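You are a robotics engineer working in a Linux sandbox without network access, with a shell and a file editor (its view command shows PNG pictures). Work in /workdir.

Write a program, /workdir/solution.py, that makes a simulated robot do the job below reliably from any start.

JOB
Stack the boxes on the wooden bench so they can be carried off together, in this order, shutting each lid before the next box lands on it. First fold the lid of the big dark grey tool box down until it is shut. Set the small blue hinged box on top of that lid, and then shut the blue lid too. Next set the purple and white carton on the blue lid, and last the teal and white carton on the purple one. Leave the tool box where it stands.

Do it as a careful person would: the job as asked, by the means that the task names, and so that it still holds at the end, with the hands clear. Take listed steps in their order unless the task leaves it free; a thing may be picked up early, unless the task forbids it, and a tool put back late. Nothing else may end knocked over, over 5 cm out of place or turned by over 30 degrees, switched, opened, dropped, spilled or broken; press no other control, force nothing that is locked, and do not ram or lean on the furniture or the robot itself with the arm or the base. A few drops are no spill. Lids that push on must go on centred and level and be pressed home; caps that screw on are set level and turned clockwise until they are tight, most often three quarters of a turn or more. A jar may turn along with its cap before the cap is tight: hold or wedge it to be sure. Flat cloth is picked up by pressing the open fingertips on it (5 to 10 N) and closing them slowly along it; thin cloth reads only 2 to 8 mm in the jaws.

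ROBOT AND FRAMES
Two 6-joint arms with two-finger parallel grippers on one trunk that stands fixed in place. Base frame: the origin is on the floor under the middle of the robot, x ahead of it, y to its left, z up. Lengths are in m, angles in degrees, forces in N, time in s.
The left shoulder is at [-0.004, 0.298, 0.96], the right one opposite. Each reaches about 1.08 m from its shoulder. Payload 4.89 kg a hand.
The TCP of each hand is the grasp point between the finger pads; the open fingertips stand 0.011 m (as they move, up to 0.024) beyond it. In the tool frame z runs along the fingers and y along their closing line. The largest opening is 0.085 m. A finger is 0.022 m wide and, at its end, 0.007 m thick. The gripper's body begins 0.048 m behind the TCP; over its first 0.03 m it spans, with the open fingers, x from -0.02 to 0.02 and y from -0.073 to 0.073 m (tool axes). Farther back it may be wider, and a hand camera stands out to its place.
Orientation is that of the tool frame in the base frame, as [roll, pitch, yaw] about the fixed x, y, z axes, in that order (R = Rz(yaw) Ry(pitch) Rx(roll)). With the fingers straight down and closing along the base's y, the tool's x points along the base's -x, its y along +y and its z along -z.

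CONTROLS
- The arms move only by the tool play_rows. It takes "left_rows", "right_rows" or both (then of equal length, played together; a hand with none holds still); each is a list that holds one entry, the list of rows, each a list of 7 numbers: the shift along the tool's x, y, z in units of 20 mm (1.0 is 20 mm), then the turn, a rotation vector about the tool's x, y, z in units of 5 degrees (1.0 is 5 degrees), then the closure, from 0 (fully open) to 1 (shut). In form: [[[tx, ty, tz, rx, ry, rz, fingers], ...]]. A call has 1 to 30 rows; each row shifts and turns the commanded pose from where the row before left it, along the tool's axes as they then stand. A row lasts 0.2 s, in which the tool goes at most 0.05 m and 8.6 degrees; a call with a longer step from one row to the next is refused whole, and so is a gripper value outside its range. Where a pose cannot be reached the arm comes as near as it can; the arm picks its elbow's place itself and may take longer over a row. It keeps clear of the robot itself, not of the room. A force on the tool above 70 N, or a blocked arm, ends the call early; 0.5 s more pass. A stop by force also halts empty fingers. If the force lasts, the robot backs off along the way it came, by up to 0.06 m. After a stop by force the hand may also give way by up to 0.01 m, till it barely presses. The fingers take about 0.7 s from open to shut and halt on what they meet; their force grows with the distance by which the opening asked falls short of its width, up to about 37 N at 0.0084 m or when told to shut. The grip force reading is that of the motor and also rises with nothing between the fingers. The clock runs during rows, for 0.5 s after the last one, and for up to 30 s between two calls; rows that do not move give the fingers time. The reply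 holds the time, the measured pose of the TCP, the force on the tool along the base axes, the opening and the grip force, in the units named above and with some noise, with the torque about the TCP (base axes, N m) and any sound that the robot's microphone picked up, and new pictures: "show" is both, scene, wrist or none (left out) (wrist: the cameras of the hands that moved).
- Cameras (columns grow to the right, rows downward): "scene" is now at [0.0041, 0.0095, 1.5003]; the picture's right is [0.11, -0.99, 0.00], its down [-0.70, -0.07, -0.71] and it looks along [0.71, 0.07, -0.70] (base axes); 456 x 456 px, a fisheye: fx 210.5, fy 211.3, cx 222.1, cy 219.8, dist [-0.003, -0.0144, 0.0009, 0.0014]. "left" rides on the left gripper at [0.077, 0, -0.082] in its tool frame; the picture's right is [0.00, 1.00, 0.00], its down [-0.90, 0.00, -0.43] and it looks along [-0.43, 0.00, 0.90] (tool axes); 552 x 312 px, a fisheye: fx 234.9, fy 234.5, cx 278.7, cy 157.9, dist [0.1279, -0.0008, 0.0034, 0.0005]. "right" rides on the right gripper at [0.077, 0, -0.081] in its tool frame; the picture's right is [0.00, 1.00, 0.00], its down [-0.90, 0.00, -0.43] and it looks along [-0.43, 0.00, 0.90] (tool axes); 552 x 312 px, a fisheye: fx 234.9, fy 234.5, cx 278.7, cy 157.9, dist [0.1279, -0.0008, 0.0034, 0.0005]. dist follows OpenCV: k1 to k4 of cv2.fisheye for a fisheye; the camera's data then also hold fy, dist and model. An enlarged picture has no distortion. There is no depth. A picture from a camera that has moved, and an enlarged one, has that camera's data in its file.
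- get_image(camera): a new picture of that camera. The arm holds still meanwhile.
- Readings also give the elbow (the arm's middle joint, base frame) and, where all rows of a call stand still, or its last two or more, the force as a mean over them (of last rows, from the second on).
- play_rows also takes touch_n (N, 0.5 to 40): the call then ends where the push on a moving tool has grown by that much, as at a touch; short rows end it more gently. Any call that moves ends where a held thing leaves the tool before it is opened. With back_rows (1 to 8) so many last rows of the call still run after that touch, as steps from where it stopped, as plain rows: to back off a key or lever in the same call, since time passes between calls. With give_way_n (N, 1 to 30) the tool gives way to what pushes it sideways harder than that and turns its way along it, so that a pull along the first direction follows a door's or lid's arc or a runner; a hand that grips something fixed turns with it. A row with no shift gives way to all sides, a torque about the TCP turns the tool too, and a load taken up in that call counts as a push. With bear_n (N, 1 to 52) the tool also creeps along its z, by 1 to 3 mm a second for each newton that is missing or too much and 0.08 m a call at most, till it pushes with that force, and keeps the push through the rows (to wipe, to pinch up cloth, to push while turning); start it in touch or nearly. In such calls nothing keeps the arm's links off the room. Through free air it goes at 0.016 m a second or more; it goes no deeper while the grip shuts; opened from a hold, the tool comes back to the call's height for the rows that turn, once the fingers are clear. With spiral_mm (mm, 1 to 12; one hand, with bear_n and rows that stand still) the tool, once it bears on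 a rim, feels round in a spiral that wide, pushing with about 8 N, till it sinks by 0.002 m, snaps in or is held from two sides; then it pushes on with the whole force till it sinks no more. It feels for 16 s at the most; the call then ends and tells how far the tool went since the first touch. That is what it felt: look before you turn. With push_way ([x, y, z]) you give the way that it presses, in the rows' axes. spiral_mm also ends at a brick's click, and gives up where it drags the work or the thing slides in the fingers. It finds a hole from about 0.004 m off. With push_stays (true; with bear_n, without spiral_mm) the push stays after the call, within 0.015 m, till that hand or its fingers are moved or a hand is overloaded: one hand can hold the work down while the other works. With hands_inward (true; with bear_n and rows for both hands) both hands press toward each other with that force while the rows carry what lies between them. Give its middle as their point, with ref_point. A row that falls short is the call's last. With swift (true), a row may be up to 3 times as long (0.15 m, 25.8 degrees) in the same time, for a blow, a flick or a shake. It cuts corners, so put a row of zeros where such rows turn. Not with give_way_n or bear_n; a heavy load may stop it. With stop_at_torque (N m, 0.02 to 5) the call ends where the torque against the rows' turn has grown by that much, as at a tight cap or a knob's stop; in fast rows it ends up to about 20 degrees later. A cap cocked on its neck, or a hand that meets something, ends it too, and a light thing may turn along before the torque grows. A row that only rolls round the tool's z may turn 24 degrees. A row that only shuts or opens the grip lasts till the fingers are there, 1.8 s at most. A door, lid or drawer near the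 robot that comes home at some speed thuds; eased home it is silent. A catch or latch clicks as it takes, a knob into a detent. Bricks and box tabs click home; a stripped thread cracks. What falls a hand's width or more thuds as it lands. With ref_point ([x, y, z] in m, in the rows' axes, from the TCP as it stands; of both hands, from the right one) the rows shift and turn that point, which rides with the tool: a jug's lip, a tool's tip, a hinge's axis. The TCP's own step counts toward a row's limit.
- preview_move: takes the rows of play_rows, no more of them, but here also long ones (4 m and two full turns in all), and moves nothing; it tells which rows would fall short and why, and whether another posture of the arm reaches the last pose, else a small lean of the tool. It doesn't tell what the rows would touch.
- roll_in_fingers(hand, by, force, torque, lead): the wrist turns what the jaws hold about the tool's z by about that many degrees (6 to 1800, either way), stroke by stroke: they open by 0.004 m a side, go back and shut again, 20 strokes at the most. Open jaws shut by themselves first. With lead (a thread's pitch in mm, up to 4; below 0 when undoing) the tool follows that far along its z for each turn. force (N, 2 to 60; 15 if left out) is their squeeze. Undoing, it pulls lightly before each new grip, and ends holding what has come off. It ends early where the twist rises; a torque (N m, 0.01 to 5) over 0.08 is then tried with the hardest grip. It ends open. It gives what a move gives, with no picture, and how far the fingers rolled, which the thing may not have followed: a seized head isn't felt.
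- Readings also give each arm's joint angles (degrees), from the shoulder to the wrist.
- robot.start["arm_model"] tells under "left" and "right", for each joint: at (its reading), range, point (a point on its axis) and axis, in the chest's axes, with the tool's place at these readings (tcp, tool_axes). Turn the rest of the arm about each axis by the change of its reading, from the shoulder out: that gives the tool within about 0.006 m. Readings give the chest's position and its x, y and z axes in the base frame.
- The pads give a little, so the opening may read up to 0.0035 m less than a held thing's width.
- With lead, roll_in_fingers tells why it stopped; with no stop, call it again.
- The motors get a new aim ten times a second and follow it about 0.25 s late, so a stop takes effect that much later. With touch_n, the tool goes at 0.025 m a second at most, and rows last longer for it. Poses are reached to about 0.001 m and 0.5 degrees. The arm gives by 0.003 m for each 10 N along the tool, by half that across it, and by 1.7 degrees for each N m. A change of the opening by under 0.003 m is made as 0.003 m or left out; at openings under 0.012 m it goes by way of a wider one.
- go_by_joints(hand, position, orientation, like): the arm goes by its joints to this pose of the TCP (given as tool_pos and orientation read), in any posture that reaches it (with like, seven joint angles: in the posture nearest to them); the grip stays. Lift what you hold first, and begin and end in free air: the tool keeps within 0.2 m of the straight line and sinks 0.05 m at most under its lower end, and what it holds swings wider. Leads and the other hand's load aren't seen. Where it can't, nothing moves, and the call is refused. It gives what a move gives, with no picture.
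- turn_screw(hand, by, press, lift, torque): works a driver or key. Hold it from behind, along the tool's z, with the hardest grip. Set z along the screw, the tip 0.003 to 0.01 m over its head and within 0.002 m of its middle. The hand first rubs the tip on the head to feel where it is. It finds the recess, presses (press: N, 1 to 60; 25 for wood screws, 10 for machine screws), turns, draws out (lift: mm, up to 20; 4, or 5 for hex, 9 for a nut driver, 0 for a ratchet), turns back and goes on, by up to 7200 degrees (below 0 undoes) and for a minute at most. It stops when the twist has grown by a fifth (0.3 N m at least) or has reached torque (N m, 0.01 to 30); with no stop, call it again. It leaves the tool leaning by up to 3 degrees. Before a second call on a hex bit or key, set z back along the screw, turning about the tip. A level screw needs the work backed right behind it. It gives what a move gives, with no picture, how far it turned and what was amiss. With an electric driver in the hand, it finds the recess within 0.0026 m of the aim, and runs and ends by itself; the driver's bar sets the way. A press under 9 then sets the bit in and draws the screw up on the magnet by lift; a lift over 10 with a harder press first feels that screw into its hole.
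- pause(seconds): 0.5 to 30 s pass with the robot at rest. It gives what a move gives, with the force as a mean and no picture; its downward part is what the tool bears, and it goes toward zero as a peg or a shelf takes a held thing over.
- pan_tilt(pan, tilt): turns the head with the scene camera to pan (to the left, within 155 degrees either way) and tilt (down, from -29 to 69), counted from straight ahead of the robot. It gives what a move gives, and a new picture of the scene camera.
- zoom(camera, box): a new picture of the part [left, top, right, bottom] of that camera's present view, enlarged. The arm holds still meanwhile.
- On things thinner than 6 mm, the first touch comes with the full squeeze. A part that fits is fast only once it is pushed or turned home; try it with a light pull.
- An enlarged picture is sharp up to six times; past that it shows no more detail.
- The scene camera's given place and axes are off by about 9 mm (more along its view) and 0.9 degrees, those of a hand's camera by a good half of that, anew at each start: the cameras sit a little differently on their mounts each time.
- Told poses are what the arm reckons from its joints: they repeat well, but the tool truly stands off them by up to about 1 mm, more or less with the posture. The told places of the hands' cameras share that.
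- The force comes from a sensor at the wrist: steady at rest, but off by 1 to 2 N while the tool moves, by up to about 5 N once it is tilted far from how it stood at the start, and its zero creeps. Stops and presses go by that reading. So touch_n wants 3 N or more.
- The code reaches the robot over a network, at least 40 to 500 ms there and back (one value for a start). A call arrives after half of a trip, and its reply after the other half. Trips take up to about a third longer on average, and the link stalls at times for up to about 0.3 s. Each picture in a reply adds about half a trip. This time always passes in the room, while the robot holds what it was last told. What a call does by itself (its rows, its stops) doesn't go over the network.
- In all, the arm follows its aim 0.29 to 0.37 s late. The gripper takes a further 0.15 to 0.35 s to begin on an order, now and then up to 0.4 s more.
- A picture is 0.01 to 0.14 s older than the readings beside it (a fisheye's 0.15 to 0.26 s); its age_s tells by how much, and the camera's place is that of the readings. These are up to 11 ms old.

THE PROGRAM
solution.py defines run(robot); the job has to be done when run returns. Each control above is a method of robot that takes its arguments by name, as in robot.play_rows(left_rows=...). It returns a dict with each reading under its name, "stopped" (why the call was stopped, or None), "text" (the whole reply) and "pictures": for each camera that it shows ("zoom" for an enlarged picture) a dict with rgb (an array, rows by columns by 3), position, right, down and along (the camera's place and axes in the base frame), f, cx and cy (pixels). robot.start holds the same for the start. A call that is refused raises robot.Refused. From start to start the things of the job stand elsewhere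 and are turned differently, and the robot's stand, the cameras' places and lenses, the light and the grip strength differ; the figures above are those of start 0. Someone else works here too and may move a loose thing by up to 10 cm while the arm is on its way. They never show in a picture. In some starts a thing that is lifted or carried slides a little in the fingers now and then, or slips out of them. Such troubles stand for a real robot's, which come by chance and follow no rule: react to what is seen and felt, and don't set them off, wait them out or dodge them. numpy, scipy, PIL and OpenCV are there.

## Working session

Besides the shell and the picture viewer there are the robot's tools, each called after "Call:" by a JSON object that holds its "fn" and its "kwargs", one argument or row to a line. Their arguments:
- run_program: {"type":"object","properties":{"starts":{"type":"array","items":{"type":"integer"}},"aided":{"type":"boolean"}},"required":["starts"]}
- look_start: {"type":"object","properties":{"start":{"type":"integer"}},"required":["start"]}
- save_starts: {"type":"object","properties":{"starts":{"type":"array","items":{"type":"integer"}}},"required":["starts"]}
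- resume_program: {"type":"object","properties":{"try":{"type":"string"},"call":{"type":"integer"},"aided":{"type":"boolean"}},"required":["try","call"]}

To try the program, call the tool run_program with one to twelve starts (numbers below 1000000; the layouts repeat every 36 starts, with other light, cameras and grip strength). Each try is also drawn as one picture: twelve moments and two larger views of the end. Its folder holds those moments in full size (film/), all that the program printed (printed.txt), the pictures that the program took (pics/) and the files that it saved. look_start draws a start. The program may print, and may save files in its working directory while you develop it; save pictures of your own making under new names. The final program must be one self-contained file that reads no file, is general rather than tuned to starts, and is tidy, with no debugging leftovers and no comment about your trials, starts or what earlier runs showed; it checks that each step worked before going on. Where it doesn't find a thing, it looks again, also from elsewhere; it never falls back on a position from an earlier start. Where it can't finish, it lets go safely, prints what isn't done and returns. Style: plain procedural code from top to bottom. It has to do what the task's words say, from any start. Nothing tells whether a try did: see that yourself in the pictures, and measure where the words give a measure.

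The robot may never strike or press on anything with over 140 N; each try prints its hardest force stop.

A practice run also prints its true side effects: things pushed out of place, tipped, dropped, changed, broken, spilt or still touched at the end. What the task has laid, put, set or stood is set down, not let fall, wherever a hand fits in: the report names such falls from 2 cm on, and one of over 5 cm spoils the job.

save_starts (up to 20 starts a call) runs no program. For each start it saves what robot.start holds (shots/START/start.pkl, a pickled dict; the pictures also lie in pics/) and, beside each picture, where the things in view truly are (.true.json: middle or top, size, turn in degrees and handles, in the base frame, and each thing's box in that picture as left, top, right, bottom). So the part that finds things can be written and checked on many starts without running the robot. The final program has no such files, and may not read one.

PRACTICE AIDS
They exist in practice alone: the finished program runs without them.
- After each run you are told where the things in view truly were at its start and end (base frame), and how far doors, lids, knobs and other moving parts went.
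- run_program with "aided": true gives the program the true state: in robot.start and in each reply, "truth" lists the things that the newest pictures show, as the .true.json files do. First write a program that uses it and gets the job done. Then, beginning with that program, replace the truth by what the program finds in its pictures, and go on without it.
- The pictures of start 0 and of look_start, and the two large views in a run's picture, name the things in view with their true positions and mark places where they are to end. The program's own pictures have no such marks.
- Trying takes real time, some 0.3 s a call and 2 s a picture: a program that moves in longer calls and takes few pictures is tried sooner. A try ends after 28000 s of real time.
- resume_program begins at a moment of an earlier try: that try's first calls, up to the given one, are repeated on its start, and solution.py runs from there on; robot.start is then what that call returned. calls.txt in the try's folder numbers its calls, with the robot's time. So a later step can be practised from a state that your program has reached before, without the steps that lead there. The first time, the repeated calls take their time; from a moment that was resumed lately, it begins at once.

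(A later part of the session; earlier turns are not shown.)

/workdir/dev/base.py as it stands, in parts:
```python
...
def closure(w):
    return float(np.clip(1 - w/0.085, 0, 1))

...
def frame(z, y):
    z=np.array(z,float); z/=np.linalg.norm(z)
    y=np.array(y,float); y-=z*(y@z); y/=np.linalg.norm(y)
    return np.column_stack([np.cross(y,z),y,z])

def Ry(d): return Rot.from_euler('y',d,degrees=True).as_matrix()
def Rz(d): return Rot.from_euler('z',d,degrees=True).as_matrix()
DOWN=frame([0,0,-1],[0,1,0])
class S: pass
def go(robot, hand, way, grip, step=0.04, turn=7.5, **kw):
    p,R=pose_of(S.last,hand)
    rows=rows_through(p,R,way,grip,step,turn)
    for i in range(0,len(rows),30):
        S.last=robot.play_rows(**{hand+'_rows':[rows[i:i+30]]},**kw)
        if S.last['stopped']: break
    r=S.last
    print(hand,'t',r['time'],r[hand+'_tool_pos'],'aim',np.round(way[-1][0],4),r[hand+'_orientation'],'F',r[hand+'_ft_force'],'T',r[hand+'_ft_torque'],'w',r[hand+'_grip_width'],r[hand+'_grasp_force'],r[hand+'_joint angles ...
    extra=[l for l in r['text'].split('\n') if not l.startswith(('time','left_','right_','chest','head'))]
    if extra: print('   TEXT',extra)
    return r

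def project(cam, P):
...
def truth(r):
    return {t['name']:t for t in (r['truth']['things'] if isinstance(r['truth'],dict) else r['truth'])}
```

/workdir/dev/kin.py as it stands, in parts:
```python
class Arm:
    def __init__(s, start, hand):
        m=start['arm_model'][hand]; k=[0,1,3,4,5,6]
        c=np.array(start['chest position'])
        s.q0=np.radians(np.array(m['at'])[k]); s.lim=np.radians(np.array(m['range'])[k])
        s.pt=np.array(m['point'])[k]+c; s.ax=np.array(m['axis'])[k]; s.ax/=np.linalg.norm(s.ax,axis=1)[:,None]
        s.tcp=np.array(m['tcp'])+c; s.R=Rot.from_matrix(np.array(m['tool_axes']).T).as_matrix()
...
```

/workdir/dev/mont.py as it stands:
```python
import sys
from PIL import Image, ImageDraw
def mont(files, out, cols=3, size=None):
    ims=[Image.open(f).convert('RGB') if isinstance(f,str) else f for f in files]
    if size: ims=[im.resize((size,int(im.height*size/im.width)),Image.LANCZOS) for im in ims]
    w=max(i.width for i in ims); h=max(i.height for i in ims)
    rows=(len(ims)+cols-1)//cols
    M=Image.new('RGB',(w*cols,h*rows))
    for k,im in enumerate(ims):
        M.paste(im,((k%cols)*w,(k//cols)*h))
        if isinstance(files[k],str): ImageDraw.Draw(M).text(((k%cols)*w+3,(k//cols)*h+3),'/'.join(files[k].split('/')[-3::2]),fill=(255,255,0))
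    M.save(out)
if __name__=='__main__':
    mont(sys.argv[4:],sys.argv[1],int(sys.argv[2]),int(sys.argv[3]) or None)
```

Call:
{"fn": "run_program", "kwargs": {
  "starts": [0],
  "aided": true
}}

```text
start 0: the program ran to its end; ended at 19 s after 13 calls; force stops 0; side effects: none; picture: runs/004_start0/film.png
truly, at the start (base frame, m): second tool box lid middle [0.99, 0.1, 1.117], turned to 105.0 degrees (shut 0.0, open 105.0); lunch box middle [0.695, -0.445, 0.921], turned 81.0 degrees; lunch box lid middle [0.584, -0.428, 1.01], turned to 105.0 degrees (shut 0.0, open 105.0); staple carton middle [0.975, 0.422, 0.922], turned 49.0 degrees; anchor carton middle [0.713, 0.374, 0.922], turned 113.0 degrees
truly, at the end (base frame, m): second tool box lid middle [0.99, 0.1, 1.117], turned to 105.0 degrees (shut 0.0, open 105.0); lunch box middle [0.695, -0.445, 0.921], turned 81.0 degrees; lunch box lid middle [0.584, -0.428, 1.01], turned to 105.0 degrees (shut 0.0, open 105.0); staple carton middle [0.975, 0.422, 0.922], turned 49.0 degrees; key blank drawer middle [1.198, 0.392, 1.247], slid to -0.0 (shut 0.0, open 0.16); top fitting chest drawer middle [1.066, -0.4, 1.18], slid to 0.0 (shut 0.0, open 0.215); mending plate drawer middle [1.198, 0.392, 1.322], slid to -0.0 (shut 0.0, open 0.16); second fitting chest drawer middle [1.066, -0.4, 1.111], slid to 0.0 (shut 0.0, open 0.215); cord cleat drawer middle [1.198, 0.392, 1.172], slid to 0.0 (shut 0.0, open 0.16); third fitting chest drawer middle [1.066, -0.4, 1.041], slid to 0.0 (shut 0.0, open 0.215); bottom fitting chest drawer middle [1.062, -0.4, 0.959], slid to 0.0 (shut 0.0, open 0.215); closet rod socket drawer middle [1.198, 0.507, 1.247], slid to -0.0 (shut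 0.0, open 0.16); hinge pin drawer middle [1.198, 0.507, 1.322], slid to 0.0 (shut 0.0, open 0.16); stair button drawer middle [1.198, 0.507, 1.172], slid to 0.0 (shut 0.0, open 0.16); tool box middle [0.815, 0.1, 0.961], turned -90.0 degrees; spring clamp middle [1.102, 0.412, 0.912], turned -82.0 degrees
truly, parts that move: second tool box lid turns from 0 (shut) to 105 (open) degrees: 105 at the start, 105 to 105 on the way, 105 at the end; lunch box lid turns from 0 (shut) to 105 (open) degrees: 105 at the start, 105 to 105 on the way, 105 at the end; top fitting chest drawer slides from 0 (shut) to 215 (open) mm: 0 at the start, 0 to 0 on the way, 0 at the end; second fitting chest drawer slides from 0 (shut) to 215 (open) mm: 0 at the start, 0 to 0 on the way, 0 at the end; third fitting chest drawer slides from 0 (shut) to 215 (open) mm: 0 at the start, 0 to 0 on the way, 0 at the end; bottom fitting chest drawer slides from 0 (shut) to 215 (open) mm: 0 at the start, 0 to 0 on the way, 0 at the end; key blank drawer slides from 0 (shut) to 160 (open) mm: -0 at the start, -0 to -0 on the way, -0 at the end; mending plate drawer slides from 0 (shut) to 160 (open) mm: -0 at the start, -0 to -0 on the way, -0 at the end
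right t 4.1 [0.5998, -0.3501, 1.3507] aim [ 0.6  -0.35  1.35] [179.8, 19.9, -179.8] F [0.0, 0.7, -2.1] T [-0.13, -0.06, -0.01] w 0.085 0.1 [-8.3, -1.2, 0.0, 67.2, 85.6, 86.9, -8.0] None
   TEXT ["right joints allow a turn about the tool's z of: [180.0, -160.0]"]
right t 9.2 [0.8209, -0.2713, 1.1994] aim [ 0.82 -0.27  1.2 ] [178.7, -83.9, 69.9] F [6.4, 7.1, 2.1] T [-0.4, 0.28, 0.64] w 0.085 0.2 [-17.8, 30.7, 0.0, 82.2, 144.2, 7.1, 121.4] None
   TEXT ["right joints allow a turn about the tool's z of: [60.0, -300.0]"]
left t 14.0 [0.6005, 0.3003, 1.3806] aim [0.6  0.3  1.38] [179.8, 30.0, 179.7] F [0.7, -0.3, 0.3] T [0.09, 0.04, 0.0] w 0.0 27.1 [-1.9, -4.2, 0.0, 70.6, 96.4, 89.1, -1.9] None
   TEXT ["left joints allow a turn about the tool's z of: [170.0, -170.0]"]
left t 17.2 [0.9998, 0.2005, 1.2798] aim [1.   0.2  1.28] [180.0, 54.9, -179.9] F [0.2, 0.4, 0.3] T [0.05, -0.02, -0.08] w 0.0 27.4 [6.5, 50.2, 0.0, 24.2, 129.1, 95.4, 3.8] None
   TEXT ["left joints allow a turn about the tool's z of: [180.0, -170.0]"]
     {'second tool box lid': (105.0, [0.99, 0.1, 1.117], None, None), 'lunch box': (None, [0.695, -0.445, 0.921], 81.0, 0), 'lunch box lid': (105.0, [0.584, -0.428, 1.01], None, None), 'tool box': (None, [0.815, 0.1, 0.961], -90.0, 0)}
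```

```bash
cd /workdir && P=runs/004_start0/pics; python3 dev/mont.py /tmp/a.png 2 0 $P/*zoom.png
```

```text
(no output)
```

View /tmp/a.png

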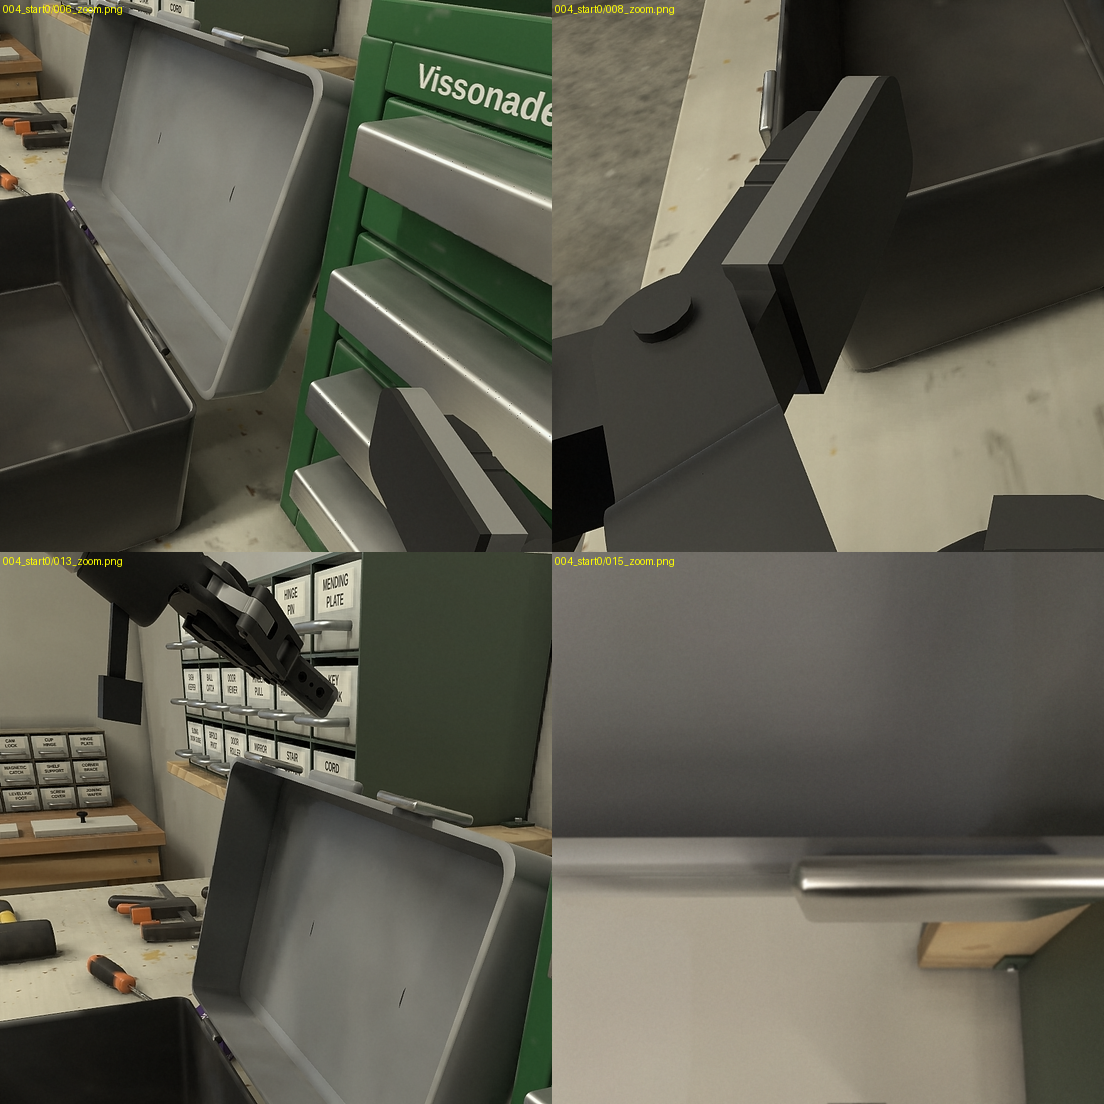

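```bash
cd /workdir && cat > dev/viz.py <<'EOF'
import json
from PIL import Image, ImageDraw
def load(f):
    c=json.load(open(f.replace('.png','.json')))
    c={k:(np.array(v) if isinstance(v,list) else v) for k,v in c.items()}
    c['rgb']=np.array(Image.open(f).convert('RGB')); return c
def draw(cam, lines, scale=1.5, col=(255,0,0), im=None):
    if im is None: im=Image.fromarray(cam['rgb']).resize((int(cam['rgb'].shape[1]*scale),int(cam['rgb'].shape[0]*scale)),Image.LANCZOS)
    d=ImageDraw.Draw(im)
    for L in lines:
        L=np.array(L); L=np.vstack([np.linspace(a,b,6) for a,b in zip(L[:-1],L[1:])])
        uv=(project(cam,L)+0.5)*scale-0.5
        d.line([tuple(x) for x in uv],fill=col,width=1)
    return im
def ray(cam,u,v):
    x=(u-cam['cx'])/cam['f']; y=(v-cam['cy'])/cam.get('fy',cam['f'])
    if cam.get('model')=='fisheye':
        x,y=cv2.fisheye.undistortPoints(np.array([[[x,y]]],float),np.eye(3),cam['dist'])[0,0]
    return cam['along']+x*cam['right']+y*cam['down']
def hit(cam,u,v,axis,val):
    d=ray(cam,u,v); return cam['position']+d*(val-cam['position'][axis])/d[axis]
EOF
cat > /tmp/t.py <<'EOF'
for f in ['base','kin','viz','mont']: exec(open(f'/workdir/dev/{f}.py').read().split("if __name__")[0])
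np.set_printoptions(precision=4,suppress=True)
piv=np.array([0.921,0.1,1.024])
def P(a,u,y,n):
    a=np.radians(a); return piv+u*np.array([-np.cos(a),0,np.sin(a)])+n*np.array([np.sin(a),0,np.cos(a)])+[0,y,0]
def rect(f,a0,a1,b0,b1): return [f(a0,b0),f(a1,b0),f(a1,b1),f(a0,b1),f(a0,b0)]
lines=[rect(lambda u,y:P(105,u,y,n),0.004,0.204,-0.2,0.2) for n in (0,0.05)]
lines+=[rect(lambda x,y:piv+[x,y,z],-0.204,-0.004,-0.2,0.2) for z in (-0.001,-0.124)]
ims=[draw(load(f),lines,s) for f,s in [('runs/004_start0/pics/006_zoom.png',1.3),('runs/004_start0/pics/013_zoom.png',1.3),('runs/003_start0/pics/008_zoom.png',1.57),('runs/003_start0/pics/002_right.png',1.3)]]
mont(ims,'/tmp/a.png',2)
EOF
python3 /tmp/t.py
```

```text
(no output)
```

View /tmp/a.png

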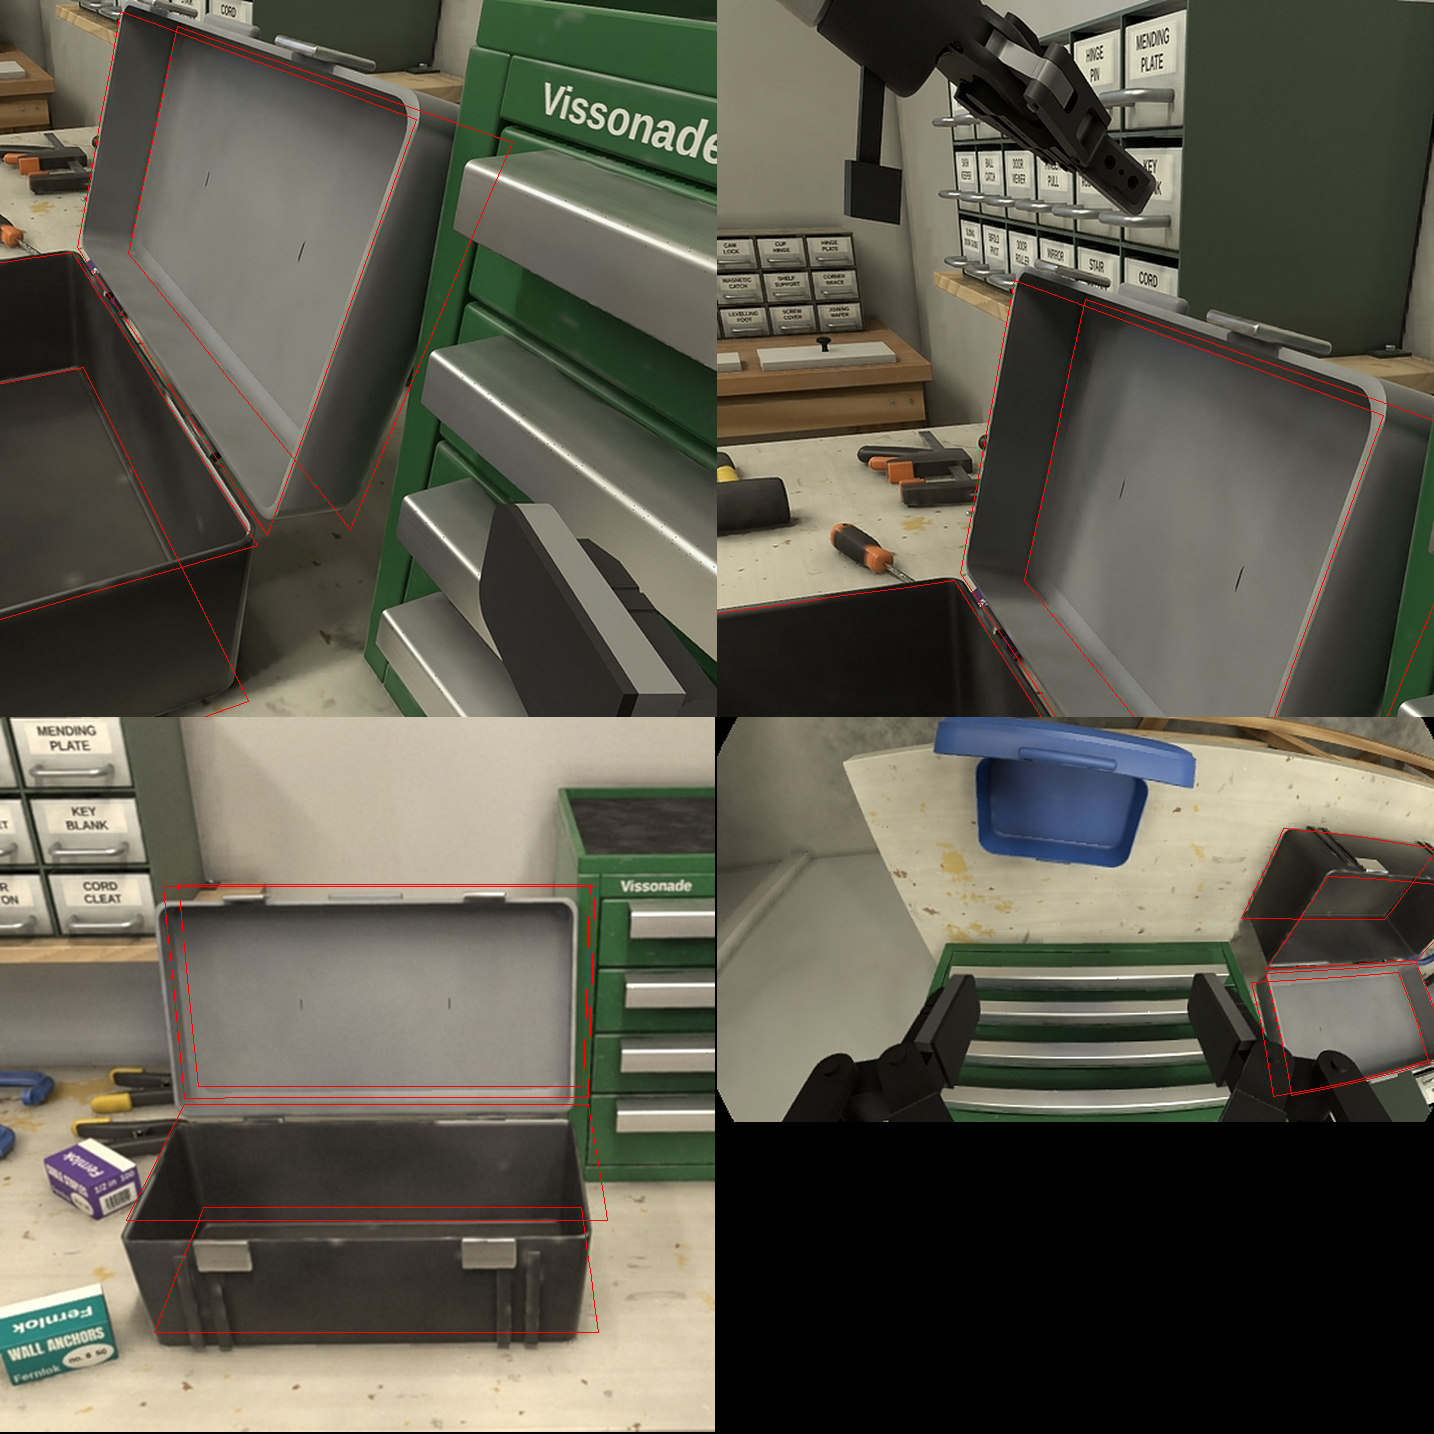

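```bash
cd /workdir && cat > dev/util.py <<'EOF'
def lidinfo(r):
    T=truth(r)
    print('    ',{k:((v.get('now'),) if 'now' in v else (v['centre'],v.get('yaw'),v.get('tilt'))) for k,v in T.items() if 'box' in k})
def zoom_on(robot,camname,c,h):
    cam=robot.get_image(camera=camname)['pictures'][camname]
    u,v=project(cam,np.array(c))[0]
    H,W=cam['rgb'].shape[:2]
    return robot.zoom(camera=camname,box=[int(max(0,u-h)),int(max(0,v-h)),int(min(W,u+h)),int(min(H,v+h))])
def hold(robot,hand,g,n=3):
    S.last=robot.play_rows(**{hand+'_rows':[[[0,0,0,0,0,0,g]]*n]})
    r=S.last
    print('  hold',r[hand+'_tool_pos'],'F',r[hand+'_ft_force'],'T',r[hand+'_ft_torque'],'w',r[hand+'_grip_width'],r[hand+'_grasp_force'],r['stopped'],[l for l in r['text'].split('\n') if not l.startswith(('time','left','right','chest','head'))])
EOF
sed -i "s/if not l.startswith(('time','left_','right_','chest','head'))/if not l.startswith(('time','left','right','chest','head'))/" dev/base.py
cat > dev/e3.py <<'EOF'
def run(robot):
    S.last=robot.start
    robot.pan_tilt(pan=0,tilt=35)
    piv=np.array([0.921,0.165,1.024])
    def U(a): a=np.radians(a); return np.array([-np.cos(a),0,np.sin(a)])
    def N(a): a=np.radians(a); return np.array([np.sin(a),0,np.cos(a)])
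    def P(a,u,n): return piv+u*U(a)+n*N(a)
    def RR(a): return frame(N(a),U(a))
    g=closure(0.04)
    go(robot,'left',[(np.array([0.65,0.25,1.36]),Ry(-40)@DOWN)],g)
    go(robot,'left',[(P(105,0.206,-0.1),RR(105))],g)
    hold(robot,'left',g)
    go(robot,'left',[(P(105,0.206,0.0),RR(105))],g,step=0.015)
    hold(robot,'left',g)
    hold(robot,'left',1,5)
    lidinfo(S.last)
    for a in [100,95,85,75,70]:
        go(robot,'left',[(P(a,0.206,0.0),RR(a))],1,step=0.008)
        hold(robot,'left',1)
        lidinfo(S.last)
    zoom_on(robot,'scene',[0.85,0.1,1.15],60)
    hold(robot,'left',g,5)
    lidinfo(S.last)
    hold(robot,'left',g,5)
    lidinfo(S.last)
    go(robot,'left',[(P(70,0.206,-0.05),RR(70))],g,step=0.008)
    lidinfo(S.last)
    zoom_on(robot,'scene',[0.85,0.1,1.15],60)
EOF
cat dev/base.py dev/kin.py dev/util.py dev/e3.py > solution.py
```

```text
(no output)
```

Call:
{"fn": "run_program", "kwargs": {
  "starts": [0],
  "aided": true
}}

```text
start 0: the program ran to its end; ended at 43 s after 24 calls; force stops 0; side effects: tool box1 lid is still touched; picture: runs/005_start0/film.png
truly, at the start (base frame, m): second tool box lid middle [0.99, 0.1, 1.117], turned to 105.0 degrees (shut 0.0, open 105.0); lunch box middle [0.695, -0.445, 0.921], turned 81.0 degrees; lunch box lid middle [0.584, -0.428, 1.01], turned to 105.0 degrees (shut 0.0, open 105.0); staple carton middle [0.975, 0.422, 0.922], turned 49.0 degrees; anchor carton middle [0.713, 0.374, 0.922], turned 113.0 degrees
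truly, at the end (base frame, m): second tool box lid middle [0.908, 0.11, 1.134], turned to 49.9 degrees (shut 0.0, open 105.0); lunch box middle [0.695, -0.445, 0.921], turned 81.0 degrees; lunch box lid middle [0.584, -0.428, 1.01], turned to 105.0 degrees (shut 0.0, open 105.0); staple carton middle [0.975, 0.422, 0.922], turned 49.0 degrees; anchor carton middle [0.713, 0.374, 0.922], turned 113.0 degrees; tool box middle [0.839, 0.104, 0.962], turned -85.0 degrees
truly, parts that move: second tool box lid turns from 0 (shut) to 105 (open) degrees: 105 at the start, 49.9 to 105 on the way, 49.9 at the end; lunch box lid turns from 0 (shut) to 105 (open) degrees: 105 at the start, 105 to 105 on the way, 105 at the end; key blank drawer slides from 0 (shut) to 160 (open) mm: -0 at the start, -0 to -0 on the way, -0 at the end; mending plate drawer slides from 0 (shut) to 160 (open) mm: -0 at the start, -0 to -0 on the way, -0 at the end; cord cleat drawer slides from 0 (shut) to 160 (open) mm: 0 at the start, 0 to 0 on the way, 0 at the end; stair button drawer slides from 0 (shut) to 160 (open) mm: 0 at the start, 0 to 0 on the way, 0 at the end; hinge pin drawer slides from 0 (shut) to 160 (open) mm: 0 at the start, 0 to 0 on the way, 0 at the end
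o 71 N', 'hardest press of base, trunk or arm so far: 66 N', 'stops so far: 1', 'stopped in row 5 (left hand): the arm was blocked; the commanded pose is now the measured one']
  hold [0.8796, 0.1664, 1.2276] F [-4.0, 1.1, -0.5] T [0.18, 0.83, -0.3] w 0.0047 35.4 None ['hardest press of base, trunk or arm so far: 66 N', 'stops so far: 1']
     {'second tool box lid': (77.2,), 'lunch box': ([0.695, -0.445, 0.921], 81.0, 0), 'lunch box lid': (105.0,), 'tool box': ([0.819, 0.101, 0.962], -90.0, 0)}
left t 31.1 [0.8687, 0.1663, 1.2347] aim [0.8505 0.165  1.2176] [75.7, -0.2, 92.6] F [7.1, -8.8, -9.6] T [0.13, -0.31, 0.47] w 0.0039 34.2 [12.4, 44.5, 0.0, 73.7, 223.0, 104.5, -94.0] stopped in row 4 (left hand): the arm was blocked; the commanded pose is now the measured one
   TEXT ['the left forearm leant on something, up to 72 N', 'hardest press of base, trunk or arm so far: 68 N', 'stops so far: 2', 'stopped in row 4 (left hand): the arm was blocked; the commanded pose is now the measured one']
  hold [0.8709, 0.1657, 1.2343] F [7.9, -8.4, -8.5] T [0.3, -0.64, 0.46] w 0.0047 35.3 None ['the left forearm leant on something, up to 41 N', 'hardest press of base, trunk or arm so far: 68 N', 'stops so far: 2']
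     {'second tool box lid': (70.9,), 'lunch box': ([0.695, -0.445, 0.921], 81.0, 0), 'lunch box lid': (105.0,), 'tool box': ([0.863, 0.098, 0.971], -85.0, 5)}
  hold [0.8714, 0.1654, 1.2325] F [0.2, 3.0, -0.9] T [0.21, 0.13, -0.21] w 0.0406 1.3 None ['the left forearm leant on something, up to 29 N', 'hardest press of base, trunk or arm so far: 68 N', 'stops so far: 2']
     {'second tool box lid': (65.2,), 'lunch box': ([0.695, -0.445, 0.921], 81.0, 0), 'lunch box lid': (105.0,), 'tool box': ([0.858, 0.1, 0.962], -88.0, 0)}
  hold [0.8714, 0.1654, 1.2325] F [0.2, 3.1, -0.7] T [0.23, 0.15, -0.21] w 0.0406 0.8 None ['hardest press of base, trunk or arm so far: 68 N', 'stops so far: 2']
     {'second tool box lid': (65.2,), 'lunch box': ([0.695, -0.445, 0.921], 81.0, 0), 'lunch box lid': (105.0,), 'tool box': ([0.858, 0.1, 0.962], -88.0, 0)}
left t 42.0 [0.8015, 0.1668, 1.2029] aim [0.8036 0.165  1.2005] [71.0, -0.2, 89.8] F [1.5, 1.2, -3.7] T [0.3, 0.11, -0.23] w 0.041 2.3 [12.6, 41.9, 0.0, 87.1, 238.4, 101.7, -94.3] None
   TEXT ['hardest press of base, trunk or arm so far: 68 N', 'stops so far: 2']
     {'second tool box lid': (49.9,), 'lunch box': ([0.695, -0.445, 0.921], 81.0, 0), 'lunch box lid': (105.0,), 'tool box': ([0.839, 0.104, 0.962], -85.0, 0)}
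```

```bash
cd /workdir && cut -c1-330 runs/005_start0/printed.txt | head -24
```

```text
left t 4.1 [0.65, 0.2508, 1.3605] aim [0.65 0.25 1.36] [179.9, 39.9, 179.9] F [0.1, 0.0, 0.3] T [0.04, -0.03, -0.01] w 0.0398 0.1 [4.6, -1.3, 0.0, 76.9, 115.4, 93.0, 3.4] None
left t 7.7 [0.8778, 0.164, 1.2493] aim [0.8777 0.165  1.2489] [105.0, 0.0, 90.1] F [-0.2, 0.5, 0.6] T [0.11, 0.0, -0.07] w 0.0398 0.0 [11.6, 31.3, 0.0, 74.7, 180.7, 101.3, -87.0] None
  hold [0.8776, 0.1644, 1.2492] F [-0.1, 0.8, 0.7] T [0.12, 0.04, -0.12] w 0.0398 0.1 None []
left t 11.8 [0.9744, 0.1652, 1.2231] aim [0.9743 0.165  1.223 ] [105.0, 0.0, 90.1] F [-0.6, 1.1, 0.2] T [0.1, -0.07, -0.16] w 0.0398 0.1 [9.9, 45.3, 0.0, 54.8, 174.9, 99.7, -87.3] None
  hold [0.9744, 0.1654, 1.2231] F [-0.7, 1.4, 0.3] T [0.09, -0.03, -0.21] w 0.0398 0.1 None []
  hold [0.9736, 0.1652, 1.2255] F [-1.0, 0.8, 4.6] T [0.14, 0.65, -0.15] w 0.0055 35.9 None []
     {'second tool box lid': (104.6,), 'lunch box': ([0.695, -0.445, 0.921], 81.0, 0), 'lunch box lid': (105.0,), 'tool box': ([0.815, 0.1, 0.962], -90.0, 0)}
left t 17.6 [0.9561, 0.1653, 1.2292] aim [0.9568 0.165  1.2269] [100.3, 0.0, 90.1] F [-1.3, 0.5, 8.0] T [0.14, 0.92, -0.17] w 0.0059 36.2 [10.2, 43.8, 0.0, 59.9, 183.3, 100.1, -88.1] None
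  hold [0.9561, 0.1653, 1.2292] F [-1.9, 0.4, 8.4] T [0.15, 0.92, -0.09] w 0.0059 36.0 None []
     {'second tool box lid': (99.7,), 'lunch box': ([0.695, -0.445, 0.921], 81.0, 0), 'lunch box lid': (105.0,), 'tool box': ([0.815, 0.1, 0.962], -90.0, 0)}
left t 20.9 [0.9379, 0.1651, 1.2313] aim [0.939  0.165  1.2292] [94.5, 0.0, 90.0] F [-1.0, -0.3, 14.4] T [0.18, 0.79, 0.14] w 0.0059 36.1 [10.5, 43.3, 0.0, 64.4, 193.1, 100.4, -89.2] None
  hold [0.9378, 0.1651, 1.2313] F [-1.6, 0.3, 14.5] T [0.17, 0.75, 0.04] w 0.0059 36.6 None []
     {'second tool box lid': (94.6,), 'lunch box': ([0.695, -0.445, 0.921], 81.0, 0), 'lunch box lid': (105.0,), 'tool box': ([0.815, 0.1, 0.962], -90.0, 0)}
left t 24.5 [0.9024, 0.1654, 1.2311] aim [0.903  0.165  1.2292] [84.5, 0.1, 89.9] F [-4.1, 2.2, 18.6] T [0.25, 0.66, -0.16] w 0.0059 36.8 [11.1, 43.4, 0.0, 70.9, 209.8, 101.0, -91.0] None
  hold [0.9023, 0.1654, 1.2311] F [-4.2, 2.5, 18.3] T [0.23, 0.64, -0.27] w 0.0059 36.7 None []
     {'second tool box lid': (84.7,), 'lunch box': ([0.695, -0.445, 0.921], 81.0, 0), 'lunch box lid': (105.0,), 'tool box': ([0.815, 0.1, 0.962], -90.0, 0)}
left t 28.0 [0.8798, 0.1664, 1.2277] aim [0.8677 0.165  1.223 ] [80.3, 0.0, 90.0] F [-3.9, 2.6, -0.4] T [0.17, 0.84, -0.42] w 0.0047 35.0 [11.4, 43.0, 0.0, 74.7, 217.6, 101.2, -92.0] stopped in row 5 (left hand): the arm was blocked; the commanded pose is now the measured one
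   TEXT ['the left forearm leant on something, up to 71 N', 'hardest press of base, trunk or arm so far: 66 N', 'stops so far: 1', 'stopped in row 5 (left hand): the arm was blocked; the commanded pose is now the measured one']
  hold [0.8796, 0.1664, 1.2276] F [-4.0, 1.1, -0.5] T [0.18, 0.83, -0.3] w 0.0047 35.4 None ['hardest press of base, trunk or arm so far: 66 N', 'stops so far: 1']
     {'second tool box lid': (77.2,), 'lunch box': ([0.695, -0.445, 0.921], 81.0, 0), 'lunch box lid': (105.0,), 'tool box': ([0.819, 0.101, 0.962], -90.0, 0)}
left t 31.1 [0.8687, 0.1663, 1.2347] aim [0.8505 0.165  1.2176] [75.7, -0.2, 92.6] F [7.1, -8.8, -9.6] T [0.13, -0.31, 0.47] w 0.0039 34.2 [12.4, 44.5, 0.0, 73.7, 223.0, 104.5, -94.0] stopped in row 4 (left hand): the arm was blocked; the commanded pose is now the measured one
   TEXT ['the left forearm leant on something, up to 72 N', 'hardest press of base, trunk or arm so far: 68 N', 'stops so far: 2', 'stopped in row 4 (left hand): the arm was blocked; the commanded pose is now the measured one']
  hold [0.8709, 0.1657, 1.2343] F [7.9, -8.4, -8.5] T [0.3, -0.64, 0.46] w 0.0047 35.3 None ['the left forearm leant on something, up to 41 N', 'hardest press of base, trunk or arm so far: 68 N', 'stops so far: 2']
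     {'second tool box lid': (70.9,), 'lunch box': ([0.695, -0.445, 0.921], 81.0, 0), 'lunch box lid': (105.0,), 'tool box': ([0.863, 0.098, 0.971], -85.0, 5)}
```

View /workdir/runs/005_start0/film.png

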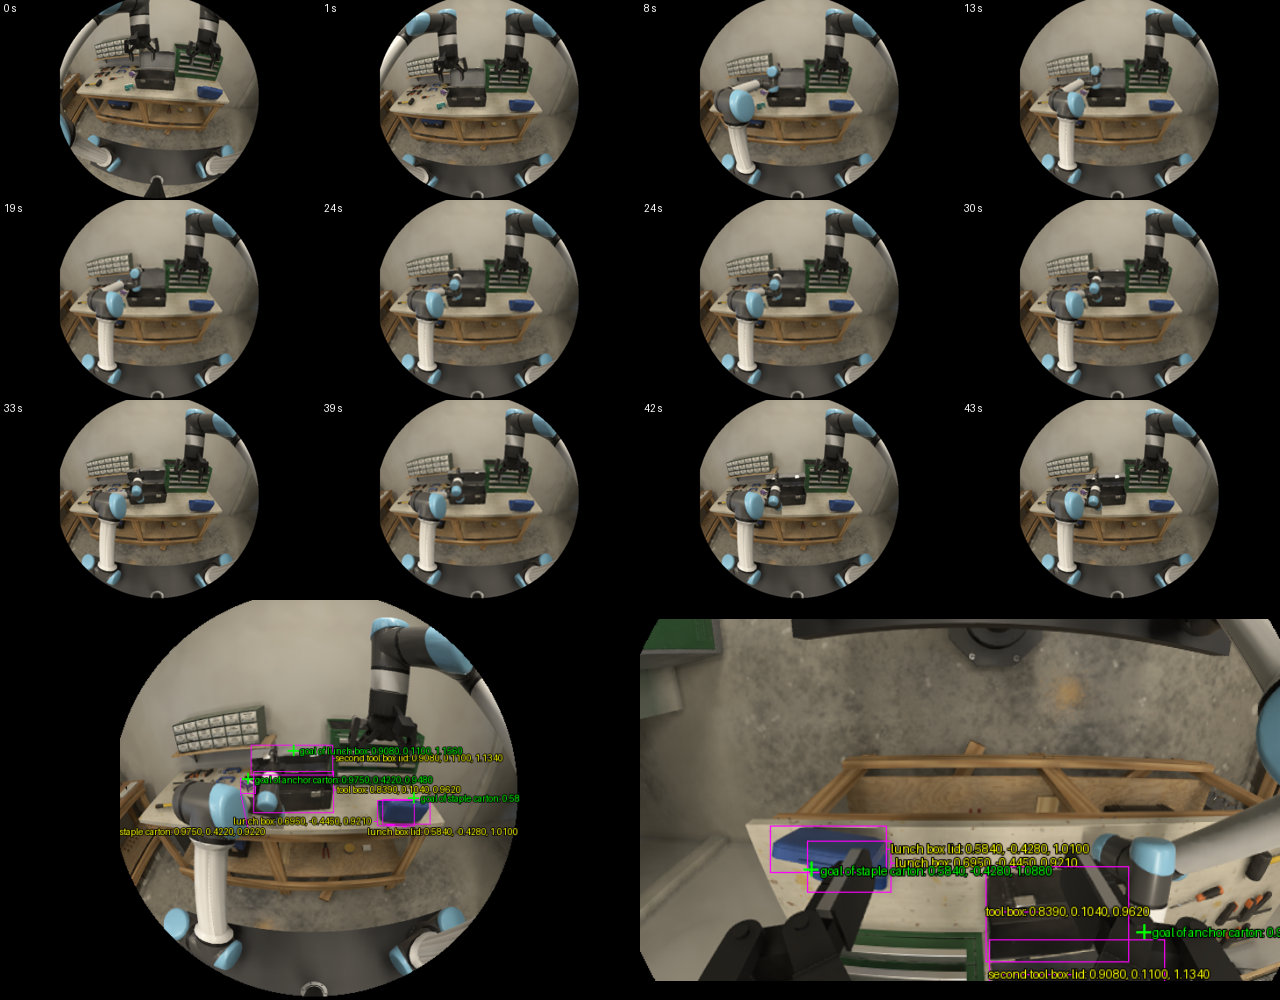

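```bash
cd /workdir && cat > dev/e4.py <<'EOF'
def run(robot):
    S.last=robot.start
    robot.pan_tilt(pan=0,tilt=35)
    piv=np.array([0.921,0.162,1.024])
    def U(a): a=np.radians(a); return np.array([-np.cos(a),0,np.sin(a)])
    def N(a): a=np.radians(a); return np.array([np.sin(a),0,np.cos(a)])
    def P(a,u,n): return piv+u*U(a)+n*N(a)
    def RT(t): return frame(N(180-t),U(180-t))
    g=closure(0.04)
    go(robot,'left',[(np.array([0.65,0.25,1.36]),Ry(-40)@DOWN)],g)
    go(robot,'left',[(P(105,0.209,-0.1),RT(75))],g)
    go(robot,'left',[(P(105,0.209,-0.005),RT(75))],g,step=0.015)
    hold(robot,'left',g)
    hold(robot,'left',1,5)
    lidinfo(S.last)
    for a,t in [(95,82),(85,88),(75,90),(68,90),(60,90),(55,90)]:
        go(robot,'left',[(P(a,0.209,-0.005),RT(t))],1,step=0.008)
        lidinfo(S.last)
    zoom_on(robot,'right',[0.8,0.1,1.15],60)
    R=RT(90); w=0.02; lower=P(55,0.209,-0.005)-R[:,1]*0.008
    for w in [0.03,0.05,0.085]:
        go(robot,'left',[(lower+R[:,1]*w/2,R)],closure(w),step=0.004)
        lidinfo(S.last)
    for a,t in [(45,85),(30,80),(15,75),(6,75),(3,75)]:
        R=RT(t)
        go(robot,'left',[(P(a,0.209,0)+R[:,1]*0.0425+R[:,2]*0.01,R)],0,step=0.008)
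        hold(robot,'left',0)
        lidinfo(S.last)
    zoom_on(robot,'right',[0.72,0.16,1.05],40)
    go(robot,'left',[(P(a,0.209,0)+R[:,1]*0.0425-R[:,2]*0.04,R)],0,step=0.004)
    lidinfo(S.last)
    go(robot,'left',[(np.array([0.55,0.4,1.3]),Ry(-40)@DOWN)],0)
    zoom_on(robot,'scene',[0.8,0.1,1.05],65)
    go(robot,'right',[(np.array([0.75,-0.0,1.32]),Ry(-25)@DOWN)],0,show='wrist')
    robot.zoom(camera='right',box=[200,0,480,200])
    go(robot,'right',[(np.array([0.5,-0.42,1.25]),DOWN)],1)
    piv=np.array([0.625,-0.434,0.944]); d=Rz(-9)@np.array([1.,0,0])
    def Q(a,u,n): a=np.radians(a); return piv+u*(d*np.cos(a)+[0,0,np.sin(a)])+n*(-d*np.sin(a)+[0,0,np.cos(a)])
    R=Rz(-9)@Ry(-30)@DOWN
    go(robot,'right',[(Q(105,0.115,0.08)-R[:,2]*0.024,R)],1)
    hold(robot,'right',1)
    for n in [0.05,0.04,0.03]:
        go(robot,'right',[(Q(105,0.115,n)-R[:,2]*0.024,R)],1,step=0.005); lidinfo(S.last)
    for a in [95,85,75,65,55,40,20,5]:
        go(robot,'right',[(Q(a,0.115,0.03)-R[:,2]*0.024,R)],1,step=0.005); lidinfo(S.last)
    go(robot,'right',[(Q(0,0.115,0.01)-R[:,2]*0.024,R)],1,step=0.002,touch_n=15); lidinfo(S.last)
    go(robot,'right',[(Q(0,0.08,0.15)-R[:,2]*0.024,R)],0,show='wrist'); lidinfo(S.last)
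    zoom_on(robot,'scene',[0.7,-0.44,0.95],30)
EOF
sed -i "s/print(hand,'t',r\['time'\],r\[hand+'_tool_pos'\].*/print(hand[0],r['time'],'err',np.round((r[hand+'_tool_pos']-way[-1][0])*1000,1),'F',r[hand+'_ft_force'],'T',r[hand+'_ft_torque'],'w',r[hand+'_grip_width'],r[hand+'_grasp_force'],r['stopped'] or '')/" dev/base.py
sed -i "s/print('    ',{k:((v.get/print('    ',{k[-7:]+k[0]:((v.get/" dev/util.py
cat dev/base.py dev/kin.py dev/util.py dev/e4.py > solution.py
```

```text
(no output)
```

Call:
{"fn": "run_program", "kwargs": {
  "starts": [0],
  "aided": true
}}

```text
start 0: the program ran to its end; ended at 102 s after 53 calls; force stops 0; side effects: tool box1 was pushed out of place; tool box1 lid is still touched; picture: runs/006_start0/film.png
truly, at the start (base frame, m): second tool box lid middle [0.99, 0.1, 1.117], turned to 105.0 degrees (shut 0.0, open 105.0); lunch box middle [0.695, -0.445, 0.921], turned 81.0 degrees; lunch box lid middle [0.584, -0.428, 1.01], turned to 105.0 degrees (shut 0.0, open 105.0); staple carton middle [0.975, 0.422, 0.922], turned 49.0 degrees; anchor carton middle [0.713, 0.374, 0.922], turned 113.0 degrees
truly, at the end (base frame, m): second tool box lid middle [0.612, 0.359, 1.218], turned to 105.0 degrees (shut 0.0, open 105.0); lunch box middle [0.695, -0.445, 0.922], turned 81.0 degrees; lunch box lid middle [0.698, -0.445, 0.967], turned to -0.0 degrees (shut 0.0, open 105.0); staple carton middle [0.975, 0.422, 0.922], turned 49.0 degrees; anchor carton middle [0.695, 0.439, 0.922], turned 89.0 degrees; tool box middle [0.533, 0.266, 1.019], turned -38.0 degrees; second fitting chest drawer middle [1.066, -0.4, 1.111], slid to 0.0 (shut 0.0, open 0.215); top fitting chest drawer middle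 [1.066, -0.4, 1.18], slid to 0.0 (shut 0.0, open 0.215); third fitting chest drawer middle [1.066, -0.4, 1.041], slid to 0.0 (shut 0.0, open 0.215); bottom fitting chest drawer middle [1.062, -0.4, 0.959], slid to 0.0 (shut 0.0, open 0.215)
truly, parts that move: second tool box lid turns from 0 (shut) to 105 (open) degrees: 105 at the start, 3.8 to 105 on the way, 105 at the end; lunch box lid turns from 0 (shut) to 105 (open) degrees: 105 at the start, -0 to 105 on the way, -0 at the end; key blank drawer slides from 0 (shut) to 160 (open) mm: -0 at the start, -0 to -0 on the way, -0 at the end; mending plate drawer slides from 0 (shut) to 160 (open) mm: -0 at the start, -0 to -0 on the way, -0 at the end; cord cleat drawer slides from 0 (shut) to 160 (open) mm: 0 at the start, 0 to 0 on the way, 0 at the end; stair button drawer slides from 0 (shut) to 160 (open) mm: 0 at the start, 0 to 0 on the way, 0 at the end; hinge pin drawer slides from 0 (shut) to 160 (open) mm: 0 at the start, 0 to 0 on the way, 0 at the end; second fitting chest drawer slides from 0 (shut) to 215 (open) mm: 0 at the start, 0 to 0 on the way, 0 at the end
05.0,), 'nch boxl': ([0.695, -0.445, 0.922], 81.0, 0), 'box lidl': (89.9,), 'ool boxt': ([0.536, 0.253, 1.029], -38.0, 15)}
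r 81.6 err [ 0.2  0.  -0.1] F [1.0, 0.4, -3.7] T [-0.15, -0.05, 0.0] w 0.0 29.8 
     {'box lids': (105.0,), 'nch boxl': ([0.695, -0.445, 0.922], 81.0, 0), 'box lidl': (80.4,), 'ool boxt': ([0.536, 0.253, 1.029], -38.0, 15)}
r 83.7 err [-0.7  0.2 -0.3] F [1.9, 0.1, -2.7] T [-0.08, 0.11, 0.02] w 0.0 30.4 
     {'box lids': (105.0,), 'nch boxl': ([0.695, -0.445, 0.922], 81.0, 0), 'box lidl': (71.4,), 'ool boxt': ([0.536, 0.253, 1.029], -38.0, 15)}
r 85.7 err [-0.3  0.3  0.6] F [0.5, 0.3, -3.5] T [-0.14, -0.1, 0.02] w 0.0 29.6 
     {'box lids': (105.0,), 'nch boxl': ([0.695, -0.445, 0.922], 81.0, 0), 'box lidl': (2.6,), 'ool boxt': ([0.536, 0.253, 1.029], -38.0, 15)}
r 87.7 err [ 0.7 -0.1  0.1] F [1.2, 0.5, -2.3] T [-0.14, 0.07, 0.01] w 0.0 29.5 
     {'box lids': (105.0,), 'nch boxl': ([0.695, -0.445, 0.922], 81.0, 0), 'box lidl': (2.6,), 'ool boxt': ([0.536, 0.253, 1.029], -38.0, 15)}
r 90.2 err [-0.5  0.2 -0.3] F [1.1, 0.8, -3.1] T [-0.19, -0.01, -0.03] w 0.0 30.0 
     {'box lids': (105.0,), 'nch boxl': ([0.695, -0.445, 0.922], 81.0, 0), 'box lidl': (2.6,), 'ool boxt': ([0.536, 0.253, 1.029], -38.0, 15)}
r 93.1 err [-0.   0.5 -0. ] F [1.8, 0.3, -3.0] T [-0.15, 0.08, 0.01] w 0.0 29.9 
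     {'box lids': (105.0,), 'nch boxl': ([0.695, -0.445, 0.922], 81.0, 0), 'box lidl': (2.6,), 'ool boxt': ([0.536, 0.253, 1.029], -38.0, 15)}
r 95.5 err [-0.5 -0.6  0.8] F [1.5, 0.2, -2.5] T [-0.11, 0.09, 0.02] w 0.0 29.8 
     {'box lids': (105.0,), 'nch boxl': ([0.695, -0.445, 0.922], 81.0, 0), 'box lidl': (2.6,), 'ool boxt': ([0.536, 0.253, 1.029], -38.0, 15)}
r 98.2 err [-1.8  0.3 24.9] F [1.4, 0.3, -1.5] T [-0.08, 0.06, 0.04] w 0.0 27.2 stopped in row 9 (right hand): the force on the tool changed by as much as was asked; the commanded pose now lies on the row's line, as far along as the tool got
   TEXT ['heard: click', "stopped in row 9 (right hand): the force on the tool changed by as much as was asked; the commanded pose now lies on the row's line, as far along as the tool got"]
     {'box lids': (105.0,), 'nch boxl': ([0.695, -0.445, 0.922], 81.0, 0), 'box lidl': (-0.0,), 'ool boxt': ([0.533, 0.269, 1.018], -38.0, 17)}
r 100.5 err [ 0.2 -0.8  0. ] F [1.5, 0.8, -2.8] T [-0.17, 0.07, -0.03] w 0.085 0.0 
     {'box lids': (105.0,), 'nch boxl': ([0.695, -0.445, 0.922], 81.0, 0), 'box lidl': (-0.0,), 'ool boxt': ([0.533, 0.266, 1.019], -38.0, 17)}
```

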